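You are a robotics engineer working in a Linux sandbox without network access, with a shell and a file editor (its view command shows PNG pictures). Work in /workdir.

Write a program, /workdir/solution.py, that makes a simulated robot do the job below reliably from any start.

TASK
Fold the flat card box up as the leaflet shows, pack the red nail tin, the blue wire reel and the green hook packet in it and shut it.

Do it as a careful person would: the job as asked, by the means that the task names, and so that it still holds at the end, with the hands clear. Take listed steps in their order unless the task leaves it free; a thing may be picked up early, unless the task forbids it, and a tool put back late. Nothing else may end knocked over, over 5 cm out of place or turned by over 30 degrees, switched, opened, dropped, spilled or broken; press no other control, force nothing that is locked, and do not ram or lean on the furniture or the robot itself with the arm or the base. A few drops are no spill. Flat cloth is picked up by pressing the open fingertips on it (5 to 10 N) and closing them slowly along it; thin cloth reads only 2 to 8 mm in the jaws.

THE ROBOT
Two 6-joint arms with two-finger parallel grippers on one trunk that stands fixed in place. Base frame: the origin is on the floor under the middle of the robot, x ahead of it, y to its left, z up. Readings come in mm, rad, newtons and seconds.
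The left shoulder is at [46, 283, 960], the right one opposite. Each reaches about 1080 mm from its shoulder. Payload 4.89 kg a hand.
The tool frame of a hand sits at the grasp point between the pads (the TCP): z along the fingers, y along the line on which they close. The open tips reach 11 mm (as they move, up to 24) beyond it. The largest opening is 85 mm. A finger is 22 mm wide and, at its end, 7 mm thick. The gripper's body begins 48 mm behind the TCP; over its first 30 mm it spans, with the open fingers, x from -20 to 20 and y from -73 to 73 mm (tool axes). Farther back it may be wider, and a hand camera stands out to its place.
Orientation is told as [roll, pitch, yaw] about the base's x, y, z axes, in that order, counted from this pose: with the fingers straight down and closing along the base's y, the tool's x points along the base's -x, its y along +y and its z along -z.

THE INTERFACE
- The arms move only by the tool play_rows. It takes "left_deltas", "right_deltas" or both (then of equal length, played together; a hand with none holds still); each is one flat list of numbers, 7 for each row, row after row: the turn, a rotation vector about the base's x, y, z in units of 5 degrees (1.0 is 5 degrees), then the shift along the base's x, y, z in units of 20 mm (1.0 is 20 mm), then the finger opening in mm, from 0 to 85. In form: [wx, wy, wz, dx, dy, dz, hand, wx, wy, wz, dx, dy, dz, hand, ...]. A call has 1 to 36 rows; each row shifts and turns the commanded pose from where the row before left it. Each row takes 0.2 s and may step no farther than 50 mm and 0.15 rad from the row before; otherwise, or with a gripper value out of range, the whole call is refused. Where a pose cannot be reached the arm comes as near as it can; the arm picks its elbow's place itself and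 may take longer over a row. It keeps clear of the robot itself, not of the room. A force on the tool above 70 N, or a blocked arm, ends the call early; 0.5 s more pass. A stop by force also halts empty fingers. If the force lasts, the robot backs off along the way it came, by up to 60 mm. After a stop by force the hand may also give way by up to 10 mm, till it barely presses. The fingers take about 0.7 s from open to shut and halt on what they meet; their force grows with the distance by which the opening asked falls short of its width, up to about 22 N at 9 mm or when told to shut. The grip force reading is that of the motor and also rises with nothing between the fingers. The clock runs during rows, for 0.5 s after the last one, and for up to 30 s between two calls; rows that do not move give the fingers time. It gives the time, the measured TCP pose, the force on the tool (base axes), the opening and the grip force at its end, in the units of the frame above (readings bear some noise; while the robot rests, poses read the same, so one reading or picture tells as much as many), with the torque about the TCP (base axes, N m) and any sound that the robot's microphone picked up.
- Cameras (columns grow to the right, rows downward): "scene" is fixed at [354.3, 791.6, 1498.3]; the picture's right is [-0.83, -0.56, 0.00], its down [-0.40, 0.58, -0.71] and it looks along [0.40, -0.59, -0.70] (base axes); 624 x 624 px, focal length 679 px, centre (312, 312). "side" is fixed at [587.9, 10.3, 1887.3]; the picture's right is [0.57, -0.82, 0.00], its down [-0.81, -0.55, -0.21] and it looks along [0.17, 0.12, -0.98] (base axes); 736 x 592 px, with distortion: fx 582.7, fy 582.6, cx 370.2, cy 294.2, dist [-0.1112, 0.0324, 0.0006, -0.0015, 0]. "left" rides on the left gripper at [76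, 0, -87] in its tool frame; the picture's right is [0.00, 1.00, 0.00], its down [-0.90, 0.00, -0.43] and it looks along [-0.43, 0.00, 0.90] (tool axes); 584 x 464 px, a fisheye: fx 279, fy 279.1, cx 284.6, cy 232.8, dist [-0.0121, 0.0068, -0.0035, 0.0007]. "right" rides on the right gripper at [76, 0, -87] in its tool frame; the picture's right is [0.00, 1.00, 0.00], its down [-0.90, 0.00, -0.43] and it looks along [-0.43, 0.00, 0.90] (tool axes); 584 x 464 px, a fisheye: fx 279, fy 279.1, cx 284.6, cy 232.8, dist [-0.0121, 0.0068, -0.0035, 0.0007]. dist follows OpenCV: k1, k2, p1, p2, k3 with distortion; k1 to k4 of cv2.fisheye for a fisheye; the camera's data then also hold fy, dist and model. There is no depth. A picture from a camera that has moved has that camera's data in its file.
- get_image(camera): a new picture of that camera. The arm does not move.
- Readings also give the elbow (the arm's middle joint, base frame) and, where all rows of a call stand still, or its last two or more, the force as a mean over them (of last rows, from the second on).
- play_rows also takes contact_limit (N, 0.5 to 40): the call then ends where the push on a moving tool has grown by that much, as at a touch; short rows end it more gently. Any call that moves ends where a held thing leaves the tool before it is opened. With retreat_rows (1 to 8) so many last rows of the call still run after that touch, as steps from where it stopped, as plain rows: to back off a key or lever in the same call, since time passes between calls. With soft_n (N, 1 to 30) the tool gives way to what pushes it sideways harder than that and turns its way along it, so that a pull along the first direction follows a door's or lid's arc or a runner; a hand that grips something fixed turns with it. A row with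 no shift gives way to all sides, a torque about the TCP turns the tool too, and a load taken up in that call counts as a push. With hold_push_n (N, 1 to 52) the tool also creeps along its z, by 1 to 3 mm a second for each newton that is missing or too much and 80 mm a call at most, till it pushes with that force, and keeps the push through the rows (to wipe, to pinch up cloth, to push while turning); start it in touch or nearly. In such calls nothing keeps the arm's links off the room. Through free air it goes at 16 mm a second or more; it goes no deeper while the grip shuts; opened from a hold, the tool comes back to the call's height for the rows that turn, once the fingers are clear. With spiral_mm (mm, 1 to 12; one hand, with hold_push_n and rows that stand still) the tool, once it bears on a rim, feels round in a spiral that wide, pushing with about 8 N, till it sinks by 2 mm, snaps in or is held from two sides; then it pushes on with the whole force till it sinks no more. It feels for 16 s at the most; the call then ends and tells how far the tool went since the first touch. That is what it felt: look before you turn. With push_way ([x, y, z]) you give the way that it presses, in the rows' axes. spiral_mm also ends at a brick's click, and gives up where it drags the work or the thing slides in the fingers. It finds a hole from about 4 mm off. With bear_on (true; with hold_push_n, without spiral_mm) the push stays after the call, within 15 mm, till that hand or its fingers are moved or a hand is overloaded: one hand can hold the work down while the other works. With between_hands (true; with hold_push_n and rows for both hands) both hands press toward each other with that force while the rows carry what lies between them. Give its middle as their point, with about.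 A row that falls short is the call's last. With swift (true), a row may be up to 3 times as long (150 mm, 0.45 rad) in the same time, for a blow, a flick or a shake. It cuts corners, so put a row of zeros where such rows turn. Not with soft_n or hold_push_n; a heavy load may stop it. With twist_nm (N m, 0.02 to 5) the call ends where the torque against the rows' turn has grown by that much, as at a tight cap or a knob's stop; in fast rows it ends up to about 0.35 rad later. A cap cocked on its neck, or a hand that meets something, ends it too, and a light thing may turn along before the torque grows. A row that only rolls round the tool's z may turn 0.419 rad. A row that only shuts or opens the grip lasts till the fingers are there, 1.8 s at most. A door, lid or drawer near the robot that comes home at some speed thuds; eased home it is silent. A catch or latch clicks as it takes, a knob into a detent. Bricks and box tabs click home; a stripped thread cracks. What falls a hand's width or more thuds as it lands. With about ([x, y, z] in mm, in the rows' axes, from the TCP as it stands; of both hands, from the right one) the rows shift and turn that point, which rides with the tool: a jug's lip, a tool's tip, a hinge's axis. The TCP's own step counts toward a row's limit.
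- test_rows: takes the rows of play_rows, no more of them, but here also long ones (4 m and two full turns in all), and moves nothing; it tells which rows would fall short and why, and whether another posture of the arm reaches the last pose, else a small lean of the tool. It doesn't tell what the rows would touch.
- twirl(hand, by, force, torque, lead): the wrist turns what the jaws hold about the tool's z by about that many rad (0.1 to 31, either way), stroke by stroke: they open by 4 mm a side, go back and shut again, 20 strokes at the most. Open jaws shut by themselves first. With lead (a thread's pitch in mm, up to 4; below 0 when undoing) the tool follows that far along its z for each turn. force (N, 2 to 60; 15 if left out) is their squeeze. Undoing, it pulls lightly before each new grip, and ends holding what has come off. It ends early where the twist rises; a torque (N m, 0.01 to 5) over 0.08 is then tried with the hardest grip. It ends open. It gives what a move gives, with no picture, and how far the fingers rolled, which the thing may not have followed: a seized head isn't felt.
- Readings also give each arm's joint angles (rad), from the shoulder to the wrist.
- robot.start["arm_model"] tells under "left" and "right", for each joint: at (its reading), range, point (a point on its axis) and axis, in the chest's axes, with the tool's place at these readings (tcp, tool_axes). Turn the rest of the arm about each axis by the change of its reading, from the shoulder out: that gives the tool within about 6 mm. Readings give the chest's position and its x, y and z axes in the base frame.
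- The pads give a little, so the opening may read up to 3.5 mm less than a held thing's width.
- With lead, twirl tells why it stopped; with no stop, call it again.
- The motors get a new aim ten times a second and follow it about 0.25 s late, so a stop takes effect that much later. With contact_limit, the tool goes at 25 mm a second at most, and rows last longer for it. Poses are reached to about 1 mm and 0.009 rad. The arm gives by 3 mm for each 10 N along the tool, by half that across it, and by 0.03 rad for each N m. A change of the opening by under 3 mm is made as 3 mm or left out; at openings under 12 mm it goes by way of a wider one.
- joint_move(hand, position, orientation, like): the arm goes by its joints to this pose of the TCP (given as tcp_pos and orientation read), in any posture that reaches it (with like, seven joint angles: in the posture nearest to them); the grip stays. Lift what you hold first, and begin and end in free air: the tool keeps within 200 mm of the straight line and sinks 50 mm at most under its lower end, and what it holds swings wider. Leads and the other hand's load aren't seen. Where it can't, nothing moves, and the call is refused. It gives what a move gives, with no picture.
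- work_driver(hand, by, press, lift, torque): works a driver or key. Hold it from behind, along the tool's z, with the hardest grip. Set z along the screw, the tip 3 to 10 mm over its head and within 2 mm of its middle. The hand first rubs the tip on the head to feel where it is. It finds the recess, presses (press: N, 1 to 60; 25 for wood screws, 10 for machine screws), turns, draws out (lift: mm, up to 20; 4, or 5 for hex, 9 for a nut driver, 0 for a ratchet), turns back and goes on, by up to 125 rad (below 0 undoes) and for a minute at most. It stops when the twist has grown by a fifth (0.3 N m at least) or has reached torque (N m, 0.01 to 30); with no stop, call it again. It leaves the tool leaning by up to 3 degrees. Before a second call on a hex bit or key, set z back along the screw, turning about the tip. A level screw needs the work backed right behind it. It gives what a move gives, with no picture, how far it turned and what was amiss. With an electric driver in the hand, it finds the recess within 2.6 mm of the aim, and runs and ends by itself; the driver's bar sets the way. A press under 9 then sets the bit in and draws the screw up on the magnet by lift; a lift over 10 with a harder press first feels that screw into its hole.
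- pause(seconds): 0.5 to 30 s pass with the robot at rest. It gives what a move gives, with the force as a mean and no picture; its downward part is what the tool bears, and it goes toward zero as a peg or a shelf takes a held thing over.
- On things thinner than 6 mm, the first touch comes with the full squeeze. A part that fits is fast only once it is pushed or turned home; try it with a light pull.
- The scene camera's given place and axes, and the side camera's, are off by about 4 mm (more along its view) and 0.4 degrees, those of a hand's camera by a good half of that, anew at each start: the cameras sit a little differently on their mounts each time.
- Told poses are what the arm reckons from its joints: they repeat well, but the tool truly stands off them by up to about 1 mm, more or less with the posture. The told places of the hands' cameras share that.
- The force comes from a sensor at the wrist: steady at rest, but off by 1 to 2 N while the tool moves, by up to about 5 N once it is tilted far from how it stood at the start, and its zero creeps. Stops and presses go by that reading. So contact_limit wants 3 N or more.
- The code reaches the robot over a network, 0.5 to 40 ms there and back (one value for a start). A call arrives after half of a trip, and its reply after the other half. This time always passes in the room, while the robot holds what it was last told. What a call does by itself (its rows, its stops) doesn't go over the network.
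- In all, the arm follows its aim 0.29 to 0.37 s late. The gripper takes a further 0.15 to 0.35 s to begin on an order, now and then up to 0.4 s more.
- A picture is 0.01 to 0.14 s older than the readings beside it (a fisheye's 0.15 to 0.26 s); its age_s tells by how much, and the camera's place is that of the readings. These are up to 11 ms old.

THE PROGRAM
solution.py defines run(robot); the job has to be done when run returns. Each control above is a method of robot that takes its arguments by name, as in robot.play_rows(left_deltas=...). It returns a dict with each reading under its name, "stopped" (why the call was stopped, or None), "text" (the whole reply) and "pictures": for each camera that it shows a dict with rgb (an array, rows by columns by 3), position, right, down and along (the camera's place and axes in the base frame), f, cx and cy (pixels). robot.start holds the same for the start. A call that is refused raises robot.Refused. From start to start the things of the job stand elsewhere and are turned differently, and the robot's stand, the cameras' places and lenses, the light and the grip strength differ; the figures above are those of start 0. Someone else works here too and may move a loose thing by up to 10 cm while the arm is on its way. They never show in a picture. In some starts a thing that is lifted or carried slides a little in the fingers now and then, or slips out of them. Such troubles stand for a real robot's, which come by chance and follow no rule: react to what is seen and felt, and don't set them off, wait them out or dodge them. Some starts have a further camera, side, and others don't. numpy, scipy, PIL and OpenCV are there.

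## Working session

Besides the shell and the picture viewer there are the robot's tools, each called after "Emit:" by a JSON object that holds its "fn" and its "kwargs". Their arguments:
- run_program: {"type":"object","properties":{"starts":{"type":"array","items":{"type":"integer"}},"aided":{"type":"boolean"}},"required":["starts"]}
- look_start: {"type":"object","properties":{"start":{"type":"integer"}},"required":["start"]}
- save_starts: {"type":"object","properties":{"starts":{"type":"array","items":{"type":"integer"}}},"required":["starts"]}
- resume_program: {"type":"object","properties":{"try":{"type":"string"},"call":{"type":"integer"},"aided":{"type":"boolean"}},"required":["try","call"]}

Start 0 reads:
time_s: 0.0
left_tcp_pos: [616.3, 228.2, 1082.0]
left_orientation: [0.0, 0.0, -0.002]
left_ft_force: [0.0, 0.0, 0.0]
left_torque: [0.0, 0.0, 0.0]
left_width: 85.3
left_grasp_force: 0.0
left_joint angles: [0.103, 0.201, 0.0, 1.504, 1.705, 1.571, 0.101]
left_elbow: [143.0, 403.9, 1376.0]
right_tcp_pos: [539.1, -154.1, 1063.9]
right_orientation: [0.002, 0.0, 0.0]
right_ft_force: [0.0, 0.0, 0.0]
right_torque: [0.0, 0.0, 0.0]
right_width: 85.3
right_grasp_force: 0.1
right_joint angles: [0.26, 0.11, 0.0, 1.656, 1.768, 1.571, 0.26]
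right_elbow: [103.0, -400.9, 1382.0]
chest position: [-0.2, -0.3, 959.9]
chest axes: [[1.0, 0.0, 0.0], [0.0, 1.0, 0.0], [0.0, 0.0, 1.0]]
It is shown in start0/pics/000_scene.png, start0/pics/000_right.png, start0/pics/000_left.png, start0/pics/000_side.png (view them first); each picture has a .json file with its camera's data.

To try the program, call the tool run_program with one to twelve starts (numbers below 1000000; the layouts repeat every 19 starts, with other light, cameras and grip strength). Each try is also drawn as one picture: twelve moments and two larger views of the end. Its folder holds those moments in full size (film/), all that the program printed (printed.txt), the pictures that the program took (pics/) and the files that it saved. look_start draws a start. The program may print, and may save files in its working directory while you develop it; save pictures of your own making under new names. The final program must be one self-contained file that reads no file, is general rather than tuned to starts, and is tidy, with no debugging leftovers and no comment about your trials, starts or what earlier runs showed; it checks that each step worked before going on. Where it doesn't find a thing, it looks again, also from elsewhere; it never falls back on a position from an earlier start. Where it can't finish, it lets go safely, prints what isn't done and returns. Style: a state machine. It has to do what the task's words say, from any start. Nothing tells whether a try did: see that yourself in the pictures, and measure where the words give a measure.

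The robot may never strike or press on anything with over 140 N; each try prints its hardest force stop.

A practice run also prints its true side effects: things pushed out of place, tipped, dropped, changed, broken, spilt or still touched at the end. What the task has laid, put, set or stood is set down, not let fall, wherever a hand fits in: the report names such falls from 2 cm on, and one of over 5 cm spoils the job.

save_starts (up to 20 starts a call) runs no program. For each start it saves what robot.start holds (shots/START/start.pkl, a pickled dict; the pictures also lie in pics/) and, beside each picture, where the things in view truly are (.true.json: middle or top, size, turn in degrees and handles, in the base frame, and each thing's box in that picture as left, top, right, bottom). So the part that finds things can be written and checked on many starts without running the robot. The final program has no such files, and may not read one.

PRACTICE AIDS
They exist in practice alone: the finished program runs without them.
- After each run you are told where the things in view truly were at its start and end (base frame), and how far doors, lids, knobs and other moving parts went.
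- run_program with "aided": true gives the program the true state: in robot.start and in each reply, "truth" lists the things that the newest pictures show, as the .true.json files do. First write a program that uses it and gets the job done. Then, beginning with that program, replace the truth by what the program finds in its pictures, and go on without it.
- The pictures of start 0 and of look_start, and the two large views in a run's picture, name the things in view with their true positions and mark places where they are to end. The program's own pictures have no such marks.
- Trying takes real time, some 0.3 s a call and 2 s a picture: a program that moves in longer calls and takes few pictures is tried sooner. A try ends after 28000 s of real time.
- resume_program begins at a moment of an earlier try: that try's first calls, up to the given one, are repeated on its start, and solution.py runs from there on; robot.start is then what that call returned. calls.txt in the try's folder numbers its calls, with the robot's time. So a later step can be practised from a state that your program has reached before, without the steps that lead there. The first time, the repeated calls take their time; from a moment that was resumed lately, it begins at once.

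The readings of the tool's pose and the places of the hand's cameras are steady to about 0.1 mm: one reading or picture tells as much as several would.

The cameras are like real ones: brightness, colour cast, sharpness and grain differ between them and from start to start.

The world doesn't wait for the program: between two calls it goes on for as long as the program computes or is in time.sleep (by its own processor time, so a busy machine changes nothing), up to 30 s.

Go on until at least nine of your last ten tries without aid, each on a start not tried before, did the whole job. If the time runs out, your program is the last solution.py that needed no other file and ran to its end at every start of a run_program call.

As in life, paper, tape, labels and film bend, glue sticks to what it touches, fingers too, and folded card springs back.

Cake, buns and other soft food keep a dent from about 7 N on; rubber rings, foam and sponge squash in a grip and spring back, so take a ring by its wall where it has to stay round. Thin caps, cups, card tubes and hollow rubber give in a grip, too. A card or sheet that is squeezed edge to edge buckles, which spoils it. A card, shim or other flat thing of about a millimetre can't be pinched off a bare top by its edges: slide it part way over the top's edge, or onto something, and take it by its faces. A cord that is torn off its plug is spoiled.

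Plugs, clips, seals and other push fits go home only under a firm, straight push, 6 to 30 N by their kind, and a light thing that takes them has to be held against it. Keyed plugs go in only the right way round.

```bash
cd /workdir; ls -laR . | head -50; cat start0/pics/*.json; nproc; free -g; python3 -V
```

```text
.:
total 16
drwxr-xr-x  4 agent agent 4096 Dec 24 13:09 .
drwxr-xr-x 22 root  root  4096 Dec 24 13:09 ..
drwxr-xr-x  2 agent agent 4096 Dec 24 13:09 pics
drwxr-xr-x  3 agent agent 4096 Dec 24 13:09 start0

./pics:
total 8
drwxr-xr-x 2 agent agent 4096 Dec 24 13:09 .
drwxr-xr-x 4 agent agent 4096 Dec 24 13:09 ..

./start0:
total 12
drwxr-xr-x 3 agent agent 4096 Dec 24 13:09 .
drwxr-xr-x 4 agent agent 4096 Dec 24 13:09 ..
drwxr-xr-x 2 agent agent 4096 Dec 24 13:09 pics

./start0/pics:
total 1936
drwxr-xr-x 2 agent agent   4096 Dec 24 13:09 .
drwxr-xr-x 3 agent agent   4096 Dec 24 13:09 ..
-rw-r--r-- 1 agent agent    271 Jan  1  1970 000_left.json
-rw-r--r-- 1 agent agent 356712 Jan  1  1970 000_left.png
-rw-r--r-- 1 agent agent    269 Jan  1  1970 000_right.json
-rw-r--r-- 1 agent agent 334823 Jan  1  1970 000_right.png
-rw-r--r-- 1 agent agent    196 Jan  1  1970 000_scene.json
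-rw-r--r-- 1 agent agent 616364 Jan  1  1970 000_scene.png
-rw-r--r-- 1 agent agent    272 Jan  1  1970 000_side.json
-rw-r--r-- 1 agent agent 640419 Jan  1  1970 000_side.png
{"position": [541.6, 228.2, 1169.0], "right": [0.0014, 1.0, -0.0006], "down": [0.9025, -0.001, 0.4306], "along": [0.4306, -0.0012, -0.9025], "f": 279.0, "cx": 284.6, "cy": 232.8, "fy": 279.1, "dist": [-0.0121, 0.0068, -0.0035, 0.0007], "model": "fisheye", "age_s": 0.247}{"position": [464.1, -153.4, 1150.4], "right": [0.0004, 1.0, 0.0002], "down": [0.9025, -0.0005, 0.4306], "along": [0.4306, -0.0, -0.9026], "f": 279.0, "cx": 284.6, "cy": 232.8, "fy": 279.1, "dist": [-0.0121, 0.0068, -0.0035, 0.0007], "model": "fisheye", "age_s": 0.244}{"position": [354.3, 791.6, 1498.3], "right": [-0.8253, -0.5647, 0.0], "down": [-0.3975, 0.5809, -0.7103], "along": [0.4011, -0.5862, -0.7039], "f": 679.4, "cx": 312.0, "cy": 312.0, "age_s": 0.08}{"position": [587.9, 10.3, 1887.3], "right": [0.5667, -0.824, 0.0], "down": [-0.8054, -0.5539, -0.211], "along": [0.1738, 0.1195, -0.9775], "f": 582.7, "cx": 370.2, "cy": 294.2, "fy": 582.6, "dist": [-0.1112, 0.0324, 0.0006, -0.0015, 0], "model": "radial", "age_s": 0.058}2
               total        used        free      shared  buff/cache   available
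Mem:               3           0           3           0           0           3
Swap:              0           0           0
Python 3.13.15
```

View /workdir/start0/pics/000_scene.png

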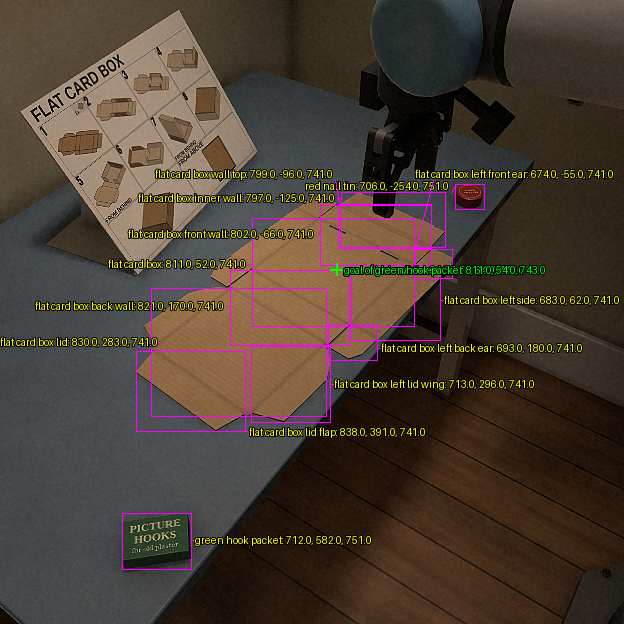

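View /workdir/start0/pics/000_side.png

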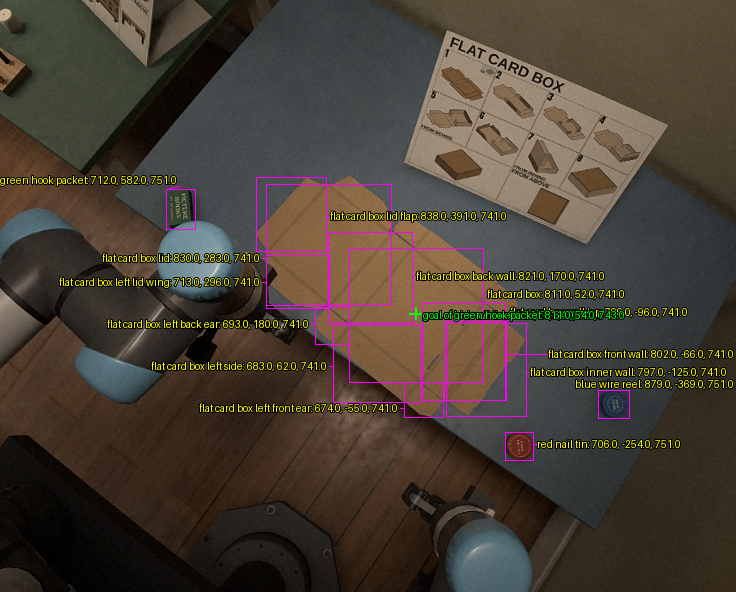

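View /workdir/start0/pics/000_left.png

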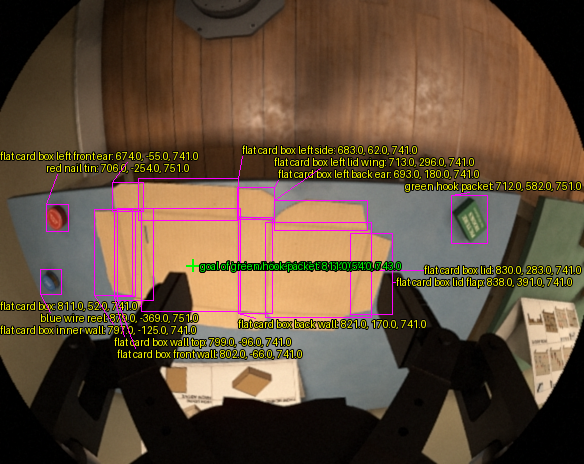

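View /workdir/start0/pics/000_right.png

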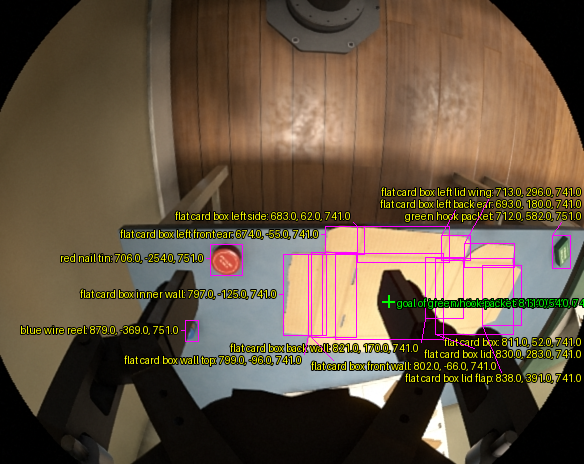

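Emit:
{"fn": "save_starts", "kwargs": {"starts": [0,1,2,3,4,5,6,7,8,9,10,11,12,13,14,15,16,17,18]}}

```text
shots/0: start.pkl, pics/000_scene.true.json, pics/000_right.true.json, pics/000_left.true.json, pics/000_side.true.json
shots/1: start.pkl, pics/000_scene.true.json, pics/000_right.true.json, pics/000_left.true.json, pics/000_side.true.json
shots/2: start.pkl, pics/000_scene.true.json, pics/000_right.true.json, pics/000_left.true.json, pics/000_side.true.json
shots/3: start.pkl, pics/000_scene.true.json, pics/000_right.true.json, pics/000_left.true.json, pics/000_side.true.json
shots/4: start.pkl, pics/000_scene.true.json, pics/000_right.true.json, pics/000_left.true.json, pics/000_side.true.json
shots/5: start.pkl, pics/000_scene.true.json, pics/000_right.true.json, pics/000_left.true.json, pics/000_side.true.json
shots/6: start.pkl, pics/000_scene.true.json, pics/000_right.true.json, pics/000_left.true.json, pics/000_side.true.json
shots/7: start.pkl, pics/000_scene.true.json, pics/000_right.true.json, pics/000_left.true.json, pics/000_side.true.json
shots/8: start.pkl, pics/000_scene.true.json, pics/000_right.true.json, pics/000_left.true.json, pics/000_side.true.json
shots/9: start.pkl, pics/000_scene.true.json, pics/000_right.true.json, pics/000_left.true.json, pics/000_side.true.json
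shots/10: start.pkl, pics/000_scene.true.json, pics/000_right.true.json, pics/000_left.true.json, pics/000_side.true.json
shots/11: start.pkl, pics/000_scene.true.json, pics/000_right.true.json, pics/000_left.true.json, pics/000_side.true.json
shots/12: start.pkl, pics/000_scene.true.json, pics/000_right.true.json, pics/000_left.true.json, pics/000_side.true.json
shots/13: start.pkl, pics/000_scene.true.json, pics/000_right.true.json, pics/000_left.true.json, pics/000_side.true.json
shots/14: start.pkl, pics/000_scene.true.json, pics/000_right.true.json, pics/000_left.true.json, pics/000_side.true.json
shots/15: start.pkl, pics/000_scene.true.json, pics/000_right.true.json, pics/000_left.true.json, pics/000_side.true.json
shots/16: start.pkl, pics/000_scene.true.json, pics/000_right.true.json, pics/000_left.true.json, pics/000_side.true.json
shots/17: start.pkl, pics/000_scene.true.json, pics/000_right.true.json, pics/000_left.true.json, pics/000_side.true.json
shots/18: start.pkl, pics/000_scene.true.json, pics/000_right.true.json, pics/000_left.true.json, pics/000_side.true.json
```

```bash
cd /workdir; ls shots/0 shots/0/pics; cat shots/0/pics/000_side.true.json; echo; python3 -c "
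import pickle
s=pickle.load(open('shots/0/start.pkl','rb'))
for k,v in s.items():
    if k=='pictures':
        for c,p in v.items(): print(c,{a:(b if a!='rgb' else b.shape) for a,b in p.items()})
    else: print(k,':',v)
"; pip list 2>/dev/null
```

```text
shots/0:
pics
start.pkl

shots/0/pics:
000_left.json
000_left.png
000_left.true.json
000_right.json
000_right.png
000_right.true.json
000_scene.json
000_scene.png
000_scene.true.json
000_side.json
000_side.png
000_side.true.json
{"time_s": 0.0, "things": [{"name": "flat card box", "centre": [811.0, 52.0, 741.0], "size": [203.0, 183.0, 3.0], "yaw": -5.0, "tilt": 0, "foot_top_z": [740.0, 743.0], "box": [349, 248, 483, 382]}, {"name": "red nail tin", "centre": [706.0, -254.0, 751.0], "size": [51.0, 51.0, 22.0], "yaw": 38.0, "tilt": 0, "foot_top_z": [740.0, 762.0], "box": [505, 432, 533, 460]}, {"name": "flat card box inside", "top": [811.0, 54.0, 743.0], "size": [176.0, 146.0], "yaw": -5.0}, {"name": "blue wire reel", "centre": [879.0, -369.0, 751.0], "size": [52.0, 52.0, 22.0], "yaw": 43.0, "tilt": 0, "foot_top_z": [740.0, 762.0], "box": [598, 390, 629, 418]}, {"name": "green hook packet", "centre": [712.0, 582.0, 751.0], "size": [75.0, 48.0, 22.0], "yaw": -136.0, "tilt": 0, "foot_top_z": [740.0, 762.0], "box": [166, 189, 195, 229]}, {"name": "flat card box left back ear", "centre": [693.0, 180.0, 741.0], "handles": [[705.0, 201.0, 741.0]], "moves": "turns", "axis": [1.0, -0.08, 0.0], "pivot": [690.0, 150.0, 741.0], "now": 0.0, "shut_open": [90.0, 0.0], "box": [315, 307, 349, 344]}, {"name": "flat card box left lid wing", "centre": [713.0, 296.0, 741.0], "handles": [[697.0, 309.0, 741.0]], "moves": "turns", "axis": [0.08, 1.0, 0.0], "pivot": [733.0, 290.0, 741.0], "now": 0.0, "shut_open": [90.0, 0.0], "box": [266, 255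, 328, 308]}, {"name": "flat card box left front ear", "centre": [674.0, -55.0, 741.0], "handles": [[683.0, -78.0, 741.0]], "moves": "turns", "axis": [-1.0, 0.08, 0.0], "pivot": [676.0, -25.0, 741.0], "now": -0.0, "shut_open": [90.0, 0.0], "box": [404, 382, 443, 417]}, {"name": "flat card box left side", "centre": [683.0, 62.0, 741.0], "moves": "turns", "axis": [0.08, 1.0, 0.0], "pivot": [710.0, 60.0, 741.0], "now": 0.0, "shut_open": [90.0, 0.0], "box": [333, 325, 420, 402]}, {"name": "flat card box back wall", "centre": [821.0, 170.0, 741.0], "moves": "turns", "axis": [1.0, -0.08, 0.0], "pivot": [819.0, 143.0, 741.0], "now": -0.0, "shut_open": [90.0, 0.0], "box": [329, 232, 412, 323]}, {"name": "flat card box lid", "centre": [830.0, 283.0, 741.0], "moves": "turns", "axis": [1.0, -0.08, 0.0], "pivot": [823.0, 196.0, 741.0], "now": 0.0, "shut_open": [90.0, 0.0], "box": [266, 184, 391, 305]}, {"name": "flat card box inner wall", "centre": [797.0, -125.0, 741.0], "handles": [[795.0, -143.0, 741.0]], "moves": "turns", "axis": [-1.0, 0.08, 0.0], "pivot": [799.0, -99.0, 741.0], "now": -0.0, "shut_open": [90.0, 0.0], "box": [446, 323, 526, 416]}, {"name": "flat card box wall top", "centre": [799.0, -96.0, 741.0], "moves": "turns", "axis": [-1.0, 0.08, 0.0], "pivot": [800.0, -92.0, 741.0], "now": -0.0, "shut_open": [90.0, 0.0], "box": [444, 321, 506, 400]}, {"name": "flat card box front wall", "centre": [802.0, -66.0, 741.0], "moves": "turns", "axis": [-1.0, 0.08, 0.0], "pivot": [804.0, -39.0, 741.0], "now": -0.0, "shut_open": [90.0, 0.0], "box": [422, 303, 505, 400]}, {"name": "flat card box lid flap", "centre": [838.0, 391.0, 741.0], "handles": [[840.0, 406.0, 741.0]], "moves": "turns", "axis": [1.0, -0.08, 0.0], "pivot": [837.0, 369.0, 741.0], "now": 0.0, "shut_open": [90.0,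 0.0], "box": [256, 177, 326, 251]}]}
stopped : None
text : time_s: 0.0
left_tcp_pos: [616.3, 228.2, 1082.0]
left_orientation: [0.0, 0.0, -0.002]
left_ft_force: [0.0, 0.0, 0.0]
left_torque: [0.0, 0.0, 0.0]
left_width: 85.3
left_grasp_force: 0.0
left_joint angles: [0.103, 0.201, 0.0, 1.504, 1.705, 1.571, 0.101]
left_elbow: [143.0, 403.9, 1376.0]
right_tcp_pos: [539.1, -154.1, 1063.9]
right_orientation: [0.002, 0.0, 0.0]
right_ft_force: [0.0, 0.0, 0.0]
right_torque: [0.0, 0.0, 0.0]
right_width: 85.3
right_grasp_force: 0.1
right_joint angles: [0.26, 0.11, 0.0, 1.656, 1.768, 1.571, 0.26]
right_elbow: [103.0, -400.9, 1382.0]
chest position: [-0.2, -0.3, 959.9]
chest axes: [[1.0, 0.0, 0.0], [0.0, 1.0, 0.0], [0.0, 0.0, 1.0]]
time_s : 0.0
left_tcp_pos : [616.3, 228.2, 1082.0]
left_orientation : [0.0, 0.0, -0.002]
left_ft_force : [0.0, 0.0, 0.0]
left_torque : [0.0, 0.0, 0.0]
left_width : 85.3
left_grasp_force : 0.0
left_joint angles : [0.103, 0.201, 0.0, 1.504, 1.705, 1.571, 0.101]
left_elbow : [143.0, 403.9, 1376.0]
right_tcp_pos : [539.1, -154.1, 1063.9]
right_orientation : [0.002, 0.0, 0.0]
right_ft_force : [0.0, 0.0, 0.0]
right_torque : [0.0, 0.0, 0.0]
right_width : 85.3
right_grasp_force : 0.1
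right_joint angles : [0.26, 0.11, 0.0, 1.656, 1.768, 1.571, 0.26]
right_elbow : [103.0, -400.9, 1382.0]
chest position : [-0.2, -0.3, 959.9]
chest axes : [[1.0, 0.0, 0.0], [0.0, 1.0, 0.0], [0.0, 0.0, 1.0]]
scene {'position': array([ 354.3,  791.6, 1498.3]), 'right': array([-0.8253, -0.5647,  0.    ]), 'down': array([-0.3975,  0.5809, -0.7103]), 'along': array([ 0.4011, -0.5862, -0.7039]), 'f': 679.4, 'cx': 312.0, 'cy': 312.0, 'age_s': 0.08, 'rgb': (624, 624, 3)}
right {'position': array([ 464.1, -153.4, 1150.4]), 'right': array([4.e-04, 1.e+00, 2.e-04]), 'down': array([ 9.025e-01, -5.000e-04,  4.306e-01]), 'along': array([ 0.4306, -0.    , -0.9026]), 'f': 279.0, 'cx': 284.6, 'cy': 232.8, 'fy': 279.1, 'dist': array([-0.0121,  0.0068, -0.0035,  0.0007]), 'model': 'fisheye', 'age_s': 0.244, 'rgb': (464, 584, 3)}
left {'position': array([ 541.6,  228.2, 1169. ]), 'right': array([ 1.4e-03,  1.0e+00, -6.0e-04]), 'down': array([ 0.9025, -0.001 ,  0.4306]), 'along': array([ 0.4306, -0.0012, -0.9025]), 'f': 279.0, 'cx': 284.6, 'cy': 232.8, 'fy': 279.1, 'dist': array([-0.0121,  0.0068, -0.0035,  0.0007]), 'model': 'fisheye', 'age_s': 0.247, 'rgb': (464, 584, 3)}
side {'position': array([ 587.9,   10.3, 1887.3]), 'right': array([ 0.5667, -0.824 ,  0.    ]), 'down': array([-0.8054, -0.5539, -0.211 ]), 'along': array([ 0.1738,  0.1195, -0.9775]), 'f': 582.7, 'cx': 370.2, 'cy': 294.2, 'fy': 582.6, 'dist': array([-0.1112,  0.0324,  0.0006, -0.0015,  0.    ]), 'model': 'radial', 'age_s': 0.058, 'rgb': (592, 736, 3)}
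arm_model : {'left': {'at': [0.10228, 0.20054, 0.0, 1.50447, 1.70536, 1.57045, 0.10105], 'range': [[-2.96706, 2.96706], [-1.65806, 1.95477], [0.0, 0.0], [0.03491, 2.86234], [-1.15192, 4.76475], [-2.96706, 2.96706], [-3.05433, 3.05433]], 'point': [[60.0, 420.0, 0.0], [45.9, 282.7, 0.0], [45.9, 282.7, 0.0], [143.5, 404.4, 416.5], [529.9, 364.8, 364.0], [517.0, 238.4, 364.0], [616.5, 228.2, 264.1]], 'axis': [[0.0, 0.0, -1.0], [0.1021, 0.9948, 0.0], [0.0, 0.0, 0.0], [0.1021, 0.9948, 0.0], [-0.1021, -0.9948, 0.0], [0.9948, -0.1021, 0.0004], [-0.0004, 0.0004, 1.0]], 'slides': [False, False, False, False, False, False, False], 'tcp': [616.5, 228.1, 122.0], 'tool_axes': [[-1.0, 0.0012, -0.0004], [0.0012, 1.0, -0.0004], [0.0004, -0.0004, -1.0]]}, 'right': {'at': [0.2597, 0.10996, 0.0, 1.65684, 1.76732, 1.56992, 0.26023], 'range': [[-2.96706, 2.96706], [-1.65806, 1.95477], [0.0, 0.0], [0.03491, 2.86234], [-1.15192, 4.76475], [-2.96706, 2.96706], [-3.05433, 3.05433]], 'point': [[60.0, -420.0, 0.0], [24.6, -286.6, 0.0], [24.6, -286.6, 0.0], [103.3, -401.3, 422.4], [474.9, -302.5, 346.1], [442.3, -179.8, 346.1], [539.0, -154.0, 246.1]], 'axis': [[0.0, 0.0, 1.0], [-0.2567, 0.9665, 0.0], [0.0, 0.0, 0.0], [-0.2567, 0.9665, 0.0], [0.2567, -0.9665, 0.0], [-0.9665, -0.2567, -0.0004], [0.0002, 0.0009, -1.0]], 'slides': [False, False, False, False, False, False, False], 'tcp': [539.0, -153.9, 104.1], 'tool_axes': [[-1.0, 0.0005, -0.0002], [0.0005, 1.0, 0.0009], [0.0002, 0.0009, -1.0]]}}
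```

```bash
cd /workdir; cat > summ.py <<'E'
import json,glob,pickle,numpy as np
for s in range(19):
    T={}
    for f in glob.glob(f'shots/{s}/pics/*.true.json'):
        for t in json.load(open(f))['things']: T[t['name']]=t
    st=pickle.load(open(f'shots/{s}/start.pkl','rb'))
    print('==',s,list(st['pictures']),st['chest position'],st['left_tcp_pos'],st['right_tcp_pos'], st['pictures']['scene']['position'])
    for n,t in T.items():
        if 'size' in t: print('   ',n,t.get('centre',t.get('top')),t['size'],t['yaw'])
    print('    parts',[n.replace('flat card box ','') for n,t in T.items() if 'size' not in t])
E
python3 summ.py; python3 -c "
import numpy,scipy,cv2,PIL;print(numpy.__version__,scipy.__version__,cv2.__version__,PIL.__version__)"; python3 -c "import matplotlib"; python3 -c "import mujoco"
```

```text
== 0 ['scene', 'right', 'left', 'side'] [-0.2, -0.3, 959.9] [616.3, 228.2, 1082.0] [539.1, -154.1, 1063.9] [ 354.3  791.6 1498.3]
    flat card box [811.0, 52.0, 741.0] [203.0, 183.0, 3.0] -5.0
    red nail tin [706.0, -254.0, 751.0] [51.0, 51.0, 22.0] 38.0
    flat card box inside [811.0, 54.0, 743.0] [176.0, 146.0] -5.0
    blue wire reel [879.0, -369.0, 751.0] [52.0, 52.0, 22.0] 43.0
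    green hook packet [712.0, 582.0, 751.0] [75.0, 48.0, 22.0] -136.0
    parts ['left back ear', 'left lid wing', 'left front ear', 'left side', 'back wall', 'lid', 'inner wall', 'wall top', 'front wall', 'lid flap']
== 1 ['scene', 'right', 'left', 'side'] [-0.1, -0.0, 960.0] [607.2, 242.6, 1069.4] [676.1, -325.1, 1070.5] [ 189.7  724.7 1447.8]
    flat card box [802.0, 123.0, 741.0] [203.0, 183.0, 3.0] -172.0
    red nail tin [663.0, -144.0, 751.0] [51.0, 51.0, 22.0] 55.0
    flat card box inside [802.0, 122.0, 743.0] [176.0, 146.0] -172.0
    blue wire reel [710.0, -435.0, 751.0] [52.0, 52.0, 22.0] -73.0
    green hook packet [733.0, 505.0, 751.0] [75.0, 48.0, 22.0] 165.0
    parts ['right front ear', 'right side', 'wall top', 'front wall', 'inner wall', 'lid flap', 'right lid wing', 'right back ear', 'lid', 'left front ear']
== 2 ['scene', 'right', 'left', 'side'] [0.1, 0.0, 960.1] [641.3, 259.0, 984.9] [603.0, -315.3, 1031.7] [ 816.9 -530.9 1632.4]
    flat card box [782.0, -17.0, 741.0] [203.0, 183.0, 3.0] 13.0
    red nail tin [682.0, -224.0, 751.0] [51.0, 51.0, 22.0] -135.0
    flat card box inside [782.0, -15.0, 743.0] [176.0, 146.0] 13.0
    blue wire reel [751.0, -334.0, 751.0] [52.0, 52.0, 22.0] -32.0
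    green hook packet [811.0, 544.0, 751.0] [75.0, 48.0, 22.0] -37.0
    parts ['left lid wing', 'lid flap', 'lid', 'left back ear', 'back wall', 'right lid wing', 'left front ear', 'right back ear', 'inner wall', 'left side', 'wall top']
== 3 ['scene', 'right', 'left', 'side'] [-0.0, 0.2, 960.0] [550.4, 106.9, 1027.0] [638.0, -335.3, 1014.1] [1207.2  664.7 1938.3]
    flat card box [787.0, -77.0, 741.0] [203.0, 183.0, 3.0] 7.0
    red nail tin [732.0, -365.0, 751.0] [51.0, 51.0, 22.0] 31.0
    flat card box inside [786.0, -75.0, 743.0] [176.0, 146.0] 7.0
    blue wire reel [785.0, -530.0, 751.0] [52.0, 52.0, 22.0] 113.0
    green hook packet [865.0, 382.0, 751.0] [75.0, 48.0, 22.0] 66.0
    parts ['left lid wing', 'left front ear', 'left back ear', 'inner wall', 'wall top', 'front wall', 'lid', 'left side', 'back wall', 'lid flap', 'right front ear']
== 4 ['scene', 'right', 'left', 'side'] [0.1, 0.1, 960.0] [669.3, 329.2, 984.7] [646.9, -321.5, 989.6] [1193.5 -514.4 1567.1]
    flat card box [799.0, 25.0, 741.0] [203.0, 183.0, 3.0] 27.0
    red nail tin [757.0, -379.0, 751.0] [51.0, 51.0, 22.0] -11.0
    flat card box inside [798.0, 26.0, 743.0] [176.0, 146.0] 27.0
    blue wire reel [813.0, -268.0, 751.0] [52.0, 52.0, 22.0] 80.0
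    green hook packet [722.0, 457.0, 751.0] [75.0, 48.0, 22.0] -20.0
    parts ['lid flap', 'lid', 'right lid wing', 'left lid wing', 'left front ear', 'back wall', 'right back ear', 'left back ear', 'left side', 'inner wall', 'wall top']
== 5 ['scene', 'right', 'left', 'side'] [0.1, 0.0, 960.0] [614.8, 158.4, 1073.4] [648.1, -314.3, 1036.0] [ 664.5  728.4 1657.9]
    flat card box [793.0, -33.0, 741.0] [203.0, 183.0, 3.0] -2.0
    red nail tin [762.0, -495.0, 751.0] [51.0, 51.0, 22.0] -174.0
    flat card box inside [793.0, -31.0, 743.0] [176.0, 146.0] -2.0
    blue wire reel [742.0, -347.0, 751.0] [52.0, 52.0, 22.0] -79.0
    green hook packet [732.0, 471.0, 751.0] [75.0, 48.0, 22.0] -25.0
    parts ['left front ear', 'inner wall', 'left lid wing', 'left back ear', 'wall top', 'front wall', 'lid', 'left side', 'back wall', 'lid flap', 'right front ear']
== 6 ['scene', 'right', 'left', 'side'] [0.2, 0.1, 960.0] [573.5, 226.6, 1044.1] [524.9, -325.9, 1056.3] [ 605.3 -518.4 1664.7]
    flat card box [833.0, -89.0, 741.0] [203.0, 183.0, 3.0] 8.0
    red nail tin [749.0, -340.0, 751.0] [51.0, 51.0, 22.0] -58.0
    flat card box inside [833.0, -87.0, 743.0] [176.0, 146.0] 8.0
    blue wire reel [848.0, -366.0, 751.0] [52.0, 52.0, 22.0] -165.0
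    green hook packet [776.0, 469.0, 751.0] [75.0, 48.0, 22.0] 116.0
    parts ['left lid wing', 'lid flap', 'left front ear', 'lid', 'left back ear', 'left side', 'back wall']
== 7 ['scene', 'right', 'left', 'side'] [0.1, 0.1, 960.1] [612.7, 192.2, 1047.4] [653.7, -368.0, 1075.9] [1096.5  760.8 1489.8]
    flat card box [832.0, -87.0, 741.0] [203.0, 183.0, 3.0] 6.0
    red nail tin [709.0, -375.0, 751.0] [51.0, 51.0, 22.0] 84.0
    flat card box inside [832.0, -85.0, 743.0] [176.0, 146.0] 6.0
    blue wire reel [905.0, -355.0, 751.0] [52.0, 52.0, 22.0] 117.0
    green hook packet [744.0, 398.0, 751.0] [75.0, 48.0, 22.0] -119.0
    parts ['left lid wing', 'lid flap', 'left back ear', 'lid', 'left front ear', 'inner wall', 'back wall', 'wall top', 'front wall', 'left side', 'right lid wing']
== 8 ['scene', 'right', 'left', 'side'] [0.0, -0.0, 960.0] [517.2, 216.2, 1015.9] [673.8, -315.7, 1006.1] [  67.5 1058.3 1589.8]
    flat card box [810.0, 168.0, 741.0] [203.0, 183.0, 3.0] -16.0
    red nail tin [668.0, -449.0, 751.0] [51.0, 51.0, 22.0] -114.0
    flat card box inside [810.0, 170.0, 743.0] [176.0, 146.0] -16.0
    blue wire reel [888.0, -247.0, 751.0] [52.0, 52.0, 22.0] -129.0
    green hook packet [652.0, 385.0, 751.0] [75.0, 48.0, 22.0] 148.0
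    parts ['left side', 'left front ear', 'left back ear', 'front wall', 'wall top', 'inner wall', 'left lid wing', 'back wall']
== 9 ['scene', 'right', 'left', 'side'] [0.1, 0.1, 960.1] [653.0, 324.3, 1081.5] [526.7, -191.0, 1067.6] [ 635.   858.4 1392. ]
    flat card box [774.0, 40.0, 741.0] [203.0, 183.0, 3.0] -6.0
    red nail tin [856.0, -370.0, 751.0] [51.0, 51.0, 22.0] 110.0
    flat card box inside [774.0, 42.0, 743.0] [176.0, 146.0] -6.0
    blue wire reel [847.0, -237.0, 751.0] [52.0, 52.0, 22.0] 1.0
    green hook packet [840.0, 481.0, 751.0] [75.0, 48.0, 22.0] -12.0
    parts ['left lid wing', 'left front ear', 'left back ear', 'lid', 'lid flap', 'back wall', 'inner wall', 'wall top', 'front wall', 'left side', 'right lid wing']
== 10 ['scene', 'right', 'left', 'side'] [0.1, 0.1, 960.0] [542.6, 141.2, 1070.6] [616.5, -378.6, 1019.9] [1101.8 -546.3 1642.1]
    flat card box [799.0, -44.0, 741.0] [203.0, 183.0, 3.0] 18.0
    red nail tin [729.0, -366.0, 751.0] [51.0, 51.0, 22.0] 173.0
    flat card box inside [798.0, -43.0, 743.0] [176.0, 146.0] 18.0
    blue wire reel [819.0, -351.0, 751.0] [52.0, 52.0, 22.0] 20.0
    green hook packet [822.0, 359.0, 751.0] [75.0, 48.0, 22.0] -58.0
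    parts ['left lid wing', 'left front ear', 'left back ear', 'lid', 'lid flap', 'inner wall', 'back wall', 'wall top', 'left side', 'front wall', 'right lid wing']
== 11 ['scene', 'right', 'left', 'side'] [-0.0, -0.1, 960.0] [594.7, 264.6, 1012.0] [560.5, -242.8, 1058.2] [ 323.7 1090.9 1642.1]
    flat card box [797.0, -47.0, 741.0] [203.0, 183.0, 3.0] 11.0
    red nail tin [848.0, -274.0, 751.0] [51.0, 51.0, 22.0] 121.0
    flat card box inside [797.0, -45.0, 743.0] [176.0, 146.0] 11.0
    blue wire reel [946.0, -378.0, 751.0] [52.0, 52.0, 22.0] -1.0
    green hook packet [811.0, 514.0, 751.0] [75.0, 48.0, 22.0] -60.0
    parts ['left lid wing', 'lid flap', 'lid', 'left front ear', 'left back ear', 'left side', 'back wall', 'right lid wing', 'wall top', 'front wall', 'inner wall']
== 12 ['scene', 'right', 'left', 'side'] [-0.1, 0.0, 959.6] [622.9, 145.7, 1010.4] [661.9, -407.1, 993.7] [ 647.6  474.9 1673.9]
    flat card box [792.0, -144.0, 741.0] [203.0, 183.0, 3.0] 4.0
    red nail tin [805.0, -433.0, 751.0] [51.0, 51.0, 22.0] -160.0
    flat card box inside [792.0, -142.0, 743.0] [176.0, 146.0] 4.0
    blue wire reel [933.0, -388.0, 751.0] [52.0, 52.0, 22.0] 141.0
    green hook packet [853.0, 337.0, 751.0] [75.0, 48.0, 22.0] -179.0
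    parts ['left lid wing', 'left front ear', 'inner wall', 'lid flap', 'wall top', 'lid', 'front wall', 'left back ear', 'back wall', 'left side', 'right lid wing']
== 13 ['scene', 'right', 'left', 'side'] [0.2, -0.1, 960.0] [564.9, 321.5, 1059.8] [623.4, -293.5, 1029.2] [ 844.2 -463.9 1718.7]
    flat card box [793.0, 47.0, 741.0] [203.0, 183.0, 3.0] 11.0
    red nail tin [684.0, -283.0, 751.0] [51.0, 51.0, 22.0] -90.0
    flat card box inside [793.0, 48.0, 743.0] [176.0, 146.0] 11.0
    blue wire reel [968.0, -238.0, 751.0] [52.0, 52.0, 22.0] 157.0
    green hook packet [698.0, 498.0, 751.0] [75.0, 48.0, 22.0] -120.0
    parts ['left lid wing', 'left front ear', 'lid flap', 'lid', 'left back ear', 'inner wall', 'wall top', 'back wall', 'front wall', 'left side', 'right lid wing']
== 14 ['scene', 'right', 'left', 'side'] [-0.1, -0.3, 959.7] [660.5, 258.3, 1011.0] [567.6, -277.4, 1081.3] [ 283.8  781.3 1429.6]
    flat card box [811.0, 25.0, 741.0] [203.0, 183.0, 3.0] -11.0
    red nail tin [802.0, -264.0, 751.0] [51.0, 51.0, 22.0] -95.0
    flat card box inside [811.0, 26.0, 743.0] [176.0, 146.0] -11.0
    blue wire reel [789.0, -406.0, 751.0] [52.0, 52.0, 22.0] 130.0
    green hook packet [822.0, 540.0, 751.0] [75.0, 48.0, 22.0] 33.0
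    parts ['left lid wing', 'left back ear', 'lid', 'back wall', 'left side', 'lid flap', 'left front ear', 'right lid wing', 'inner wall', 'right back ear', 'wall top']
== 15 ['scene', 'right', 'left', 'side'] [-0.0, -0.1, 960.0] [643.2, 69.6, 995.1] [551.8, -307.9, 1068.9] [ 110.   896.5 1593. ]
    flat card box [764.0, -124.0, 741.0] [203.0, 183.0, 3.0] 11.0
    red nail tin [753.0, -421.0, 751.0] [51.0, 51.0, 22.0] -53.0
    flat card box inside [763.0, -123.0, 743.0] [176.0, 146.0] 11.0
    blue wire reel [880.0, -483.0, 751.0] [52.0, 52.0, 22.0] -69.0
    green hook packet [716.0, 378.0, 751.0] [75.0, 48.0, 22.0] 141.0
    parts ['left lid wing', 'lid', 'left back ear', 'back wall', 'lid flap', 'right lid wing', 'left side', 'right back ear', 'left front ear', 'right side', 'wall top']
== 16 ['scene', 'right', 'left', 'side'] [0.1, 0.1, 960.0] [594.6, 360.2, 1078.8] [681.6, -237.1, 975.1] [ 234.5 -301.9 1602.4]
    flat card box [781.0, 172.0, 741.0] [203.0, 183.0, 3.0] 168.0
    red nail tin [657.0, -259.0, 751.0] [51.0, 51.0, 22.0] -141.0
    flat card box inside [780.0, 171.0, 743.0] [176.0, 146.0] 168.0
    blue wire reel [754.0, -274.0, 751.0] [52.0, 52.0, 22.0] 160.0
    green hook packet [774.0, 571.0, 751.0] [75.0, 48.0, 22.0] 90.0
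    parts ['lid flap', 'lid', 'right lid wing', 'left lid wing', 'right front ear', 'right side', 'back wall', 'right back ear', 'wall top', 'front wall', 'inner wall']
== 17 ['scene', 'right', 'left', 'side'] [0.0, 0.2, 960.0] [533.1, 261.3, 1014.6] [657.0, -366.1, 1043.7] [ -87.9 1284.2 1765.3]
    flat card box [806.0, 44.0, 741.0] [203.0, 183.0, 3.0] 16.0
    red nail tin [668.0, -313.0, 751.0] [51.0, 51.0, 22.0] 49.0
    flat card box inside [805.0, 45.0, 743.0] [176.0, 146.0] 16.0
    blue wire reel [737.0, -415.0, 751.0] [52.0, 52.0, 22.0] -41.0
    green hook packet [729.0, 479.0, 751.0] [75.0, 48.0, 22.0] -108.0
    parts ['left lid wing', 'left back ear', 'lid flap', 'lid', 'back wall', 'left side', 'left front ear', 'right lid wing', 'inner wall', 'wall top']
== 18 ['scene', 'right', 'left', 'side'] [-0.1, 0.0, 959.9] [711.1, 283.7, 986.6] [523.8, -198.8, 1062.9] [ 472.8 -522.2 1553.1]
    flat card box [798.0, 27.0, 741.0] [203.0, 183.0, 3.0] -7.0
    red nail tin [876.0, -332.0, 751.0] [51.0, 51.0, 22.0] -69.0
    flat card box inside [798.0, 29.0, 743.0] [176.0, 146.0] -7.0
    blue wire reel [714.0, -333.0, 751.0] [52.0, 52.0, 22.0] -14.0
    green hook packet [861.0, 487.0, 751.0] [75.0, 48.0, 22.0] -129.0
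    parts ['left lid wing', 'lid', 'left back ear', 'lid flap', 'back wall', 'right lid wing', 'left side', 'right back ear', 'left front ear', 'inner wall', 'wall top']
2.3.5 1.16.1 4.12.0 12.3.0Traceback (most recent call last):
  File "<string>", line 1, in <module>
    import matplotlib
ModuleNotFoundError: No module named 'matplotlib'
```

```bash
cd /workdir; python3 -c "
from PIL import Image
W=390
im=Image.new('RGB',(W*5,W*4))
for s in range(19):
    im.paste(Image.open(f'shots/{s}/pics/000_scene.png').resize((W,W)),(W*(s%5),W*(s//5)))
im.save('/tmp/all_scene.png')
"
```

```text
(no output)
```

View /tmp/all_scene.png

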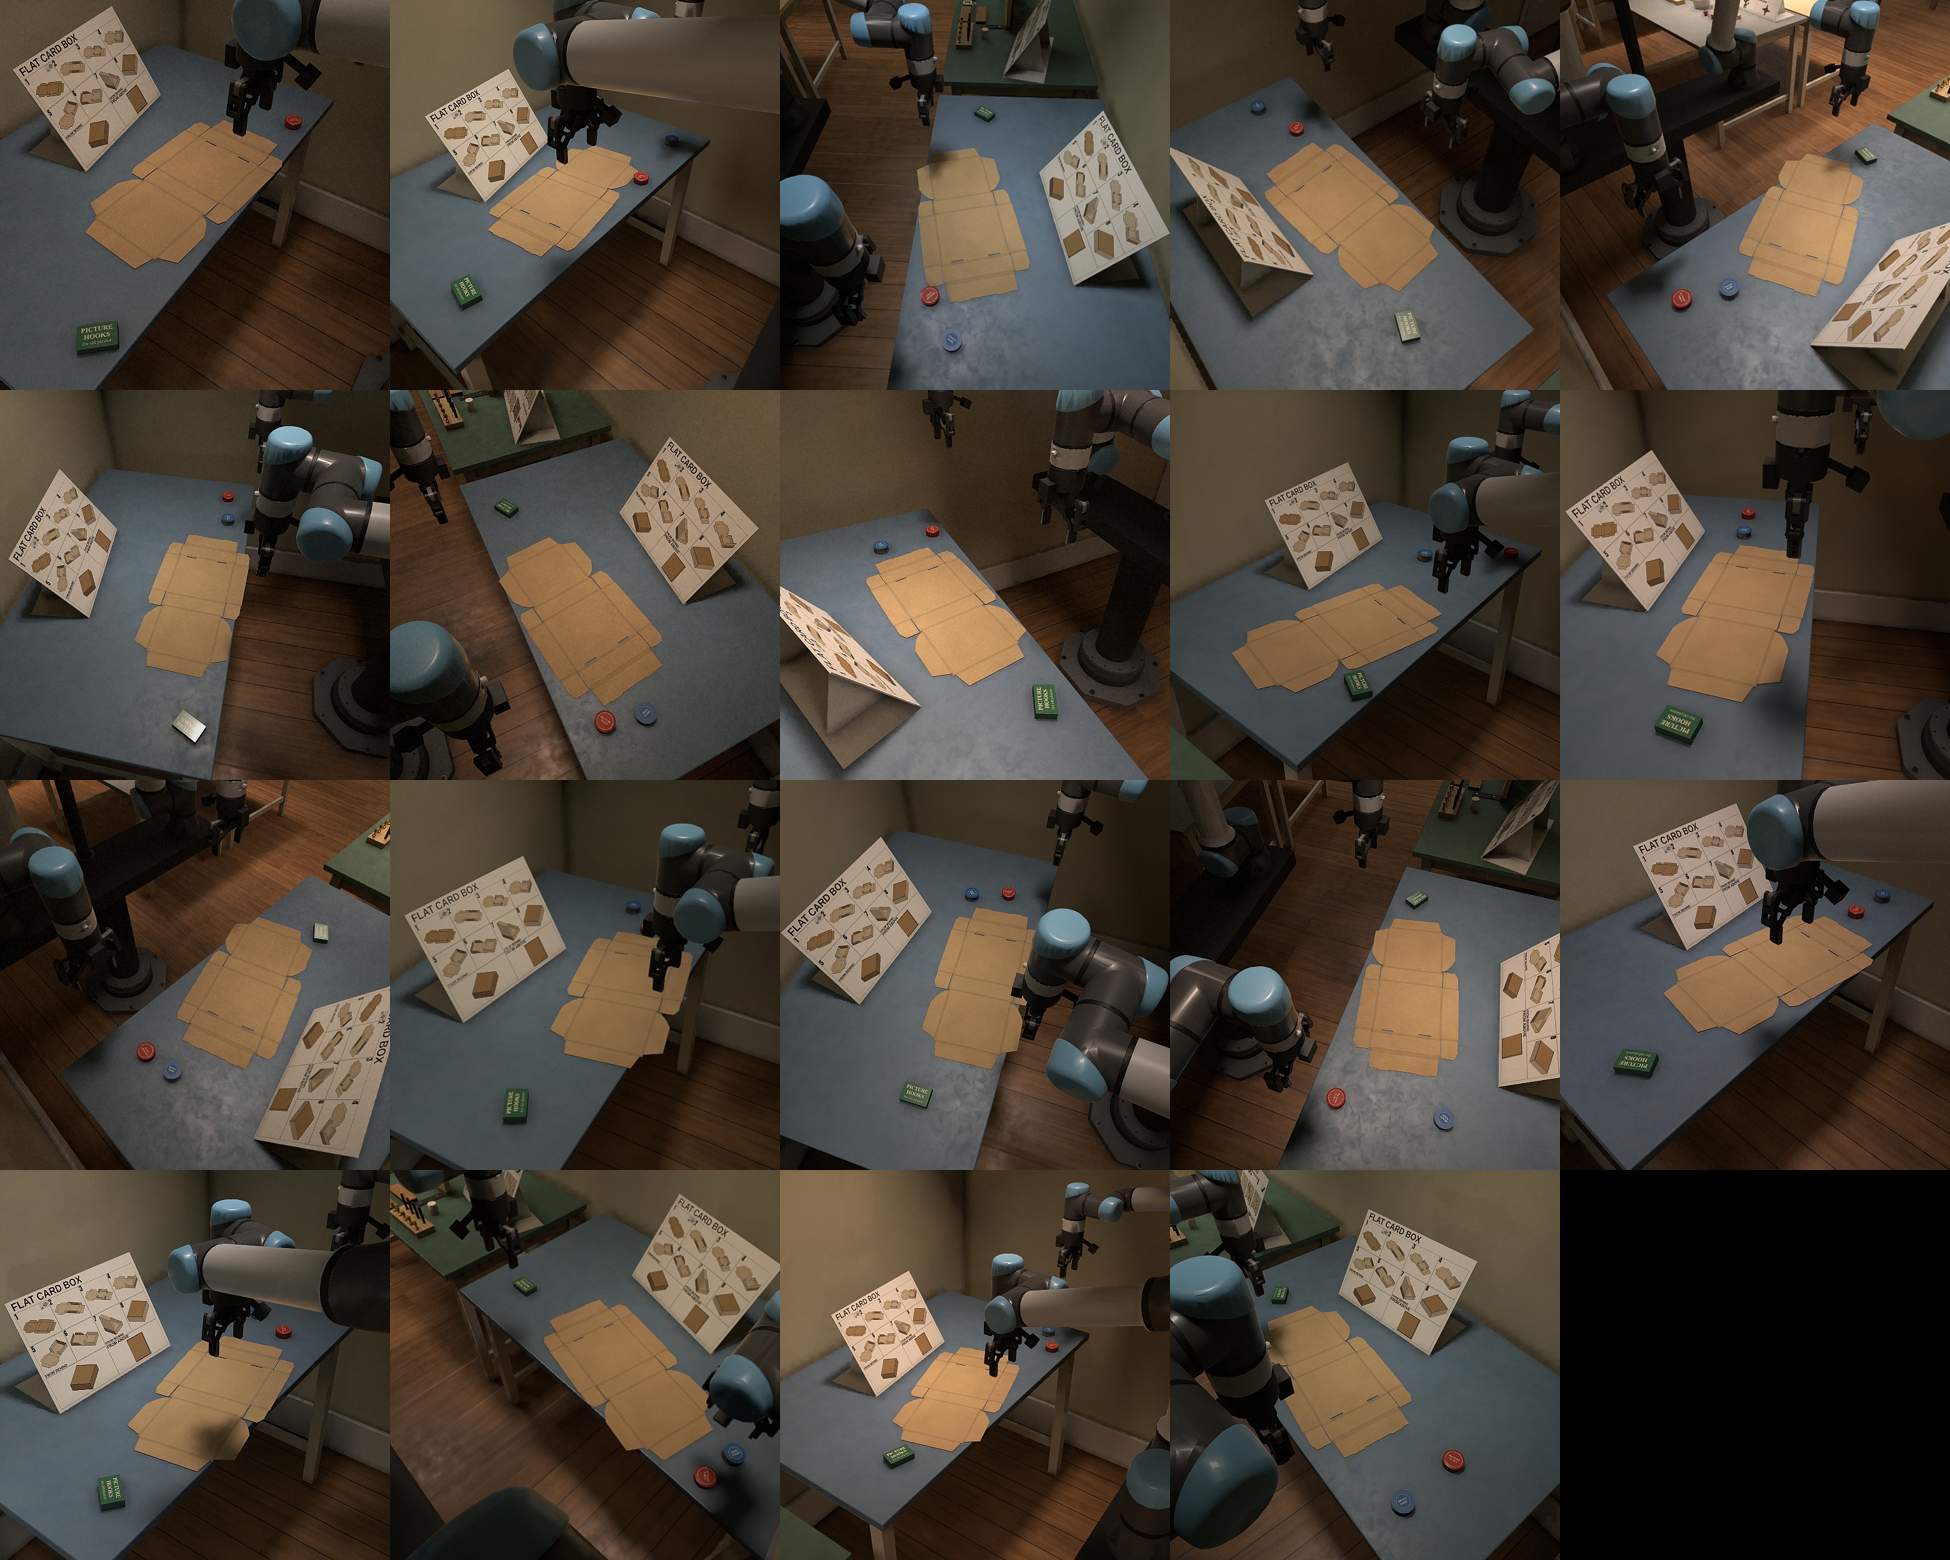

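```bash
cd /workdir; python3 -c "import mujoco; print(mujoco.__version__)"; python3 -m pip list 2>/dev/null | head -50; python3 -c "
import importlib.metadata as m
print(sorted((d.metadata['Name'],d.version) for d in m.distributions()))"; which gcc g++ cc; python3 -c "
from PIL import Image
ims=[]
a=Image.open('shots/11/pics/000_scene.png').crop((10,110,300,400)).resize((1160,1160),Image.LANCZOS); a.save('/tmp/leaf.png')
"
```

```text
3.10.0
[('PyOpenGL', '3.1.10'), ('absl-py', '2.2.2'), ('etils', '1.12.0'), ('fsspec', '2024.12.0'), ('glfw', '2.10.0'), ('importlib_resources', '6.4.4'), ('mujoco', '3.10.0'), ('numpy', '2.3.5'), ('opencv-python-headless', '4.12.0.88'), ('pillow', '12.3.0'), ('scipy', '1.16.1'), ('typing_extensions', '4.15.0'), ('zipp', '3.21.0')]which: no gcc in (/usr/local/sbin:/usr/local/bin:/usr/sbin:/usr/bin:/sbin:/bin)
which: no g++ in (/usr/local/sbin:/usr/local/bin:/usr/sbin:/usr/bin:/sbin:/bin)
which: no cc in (/usr/local/sbin:/usr/local/bin:/usr/sbin:/usr/bin:/sbin:/bin)
```

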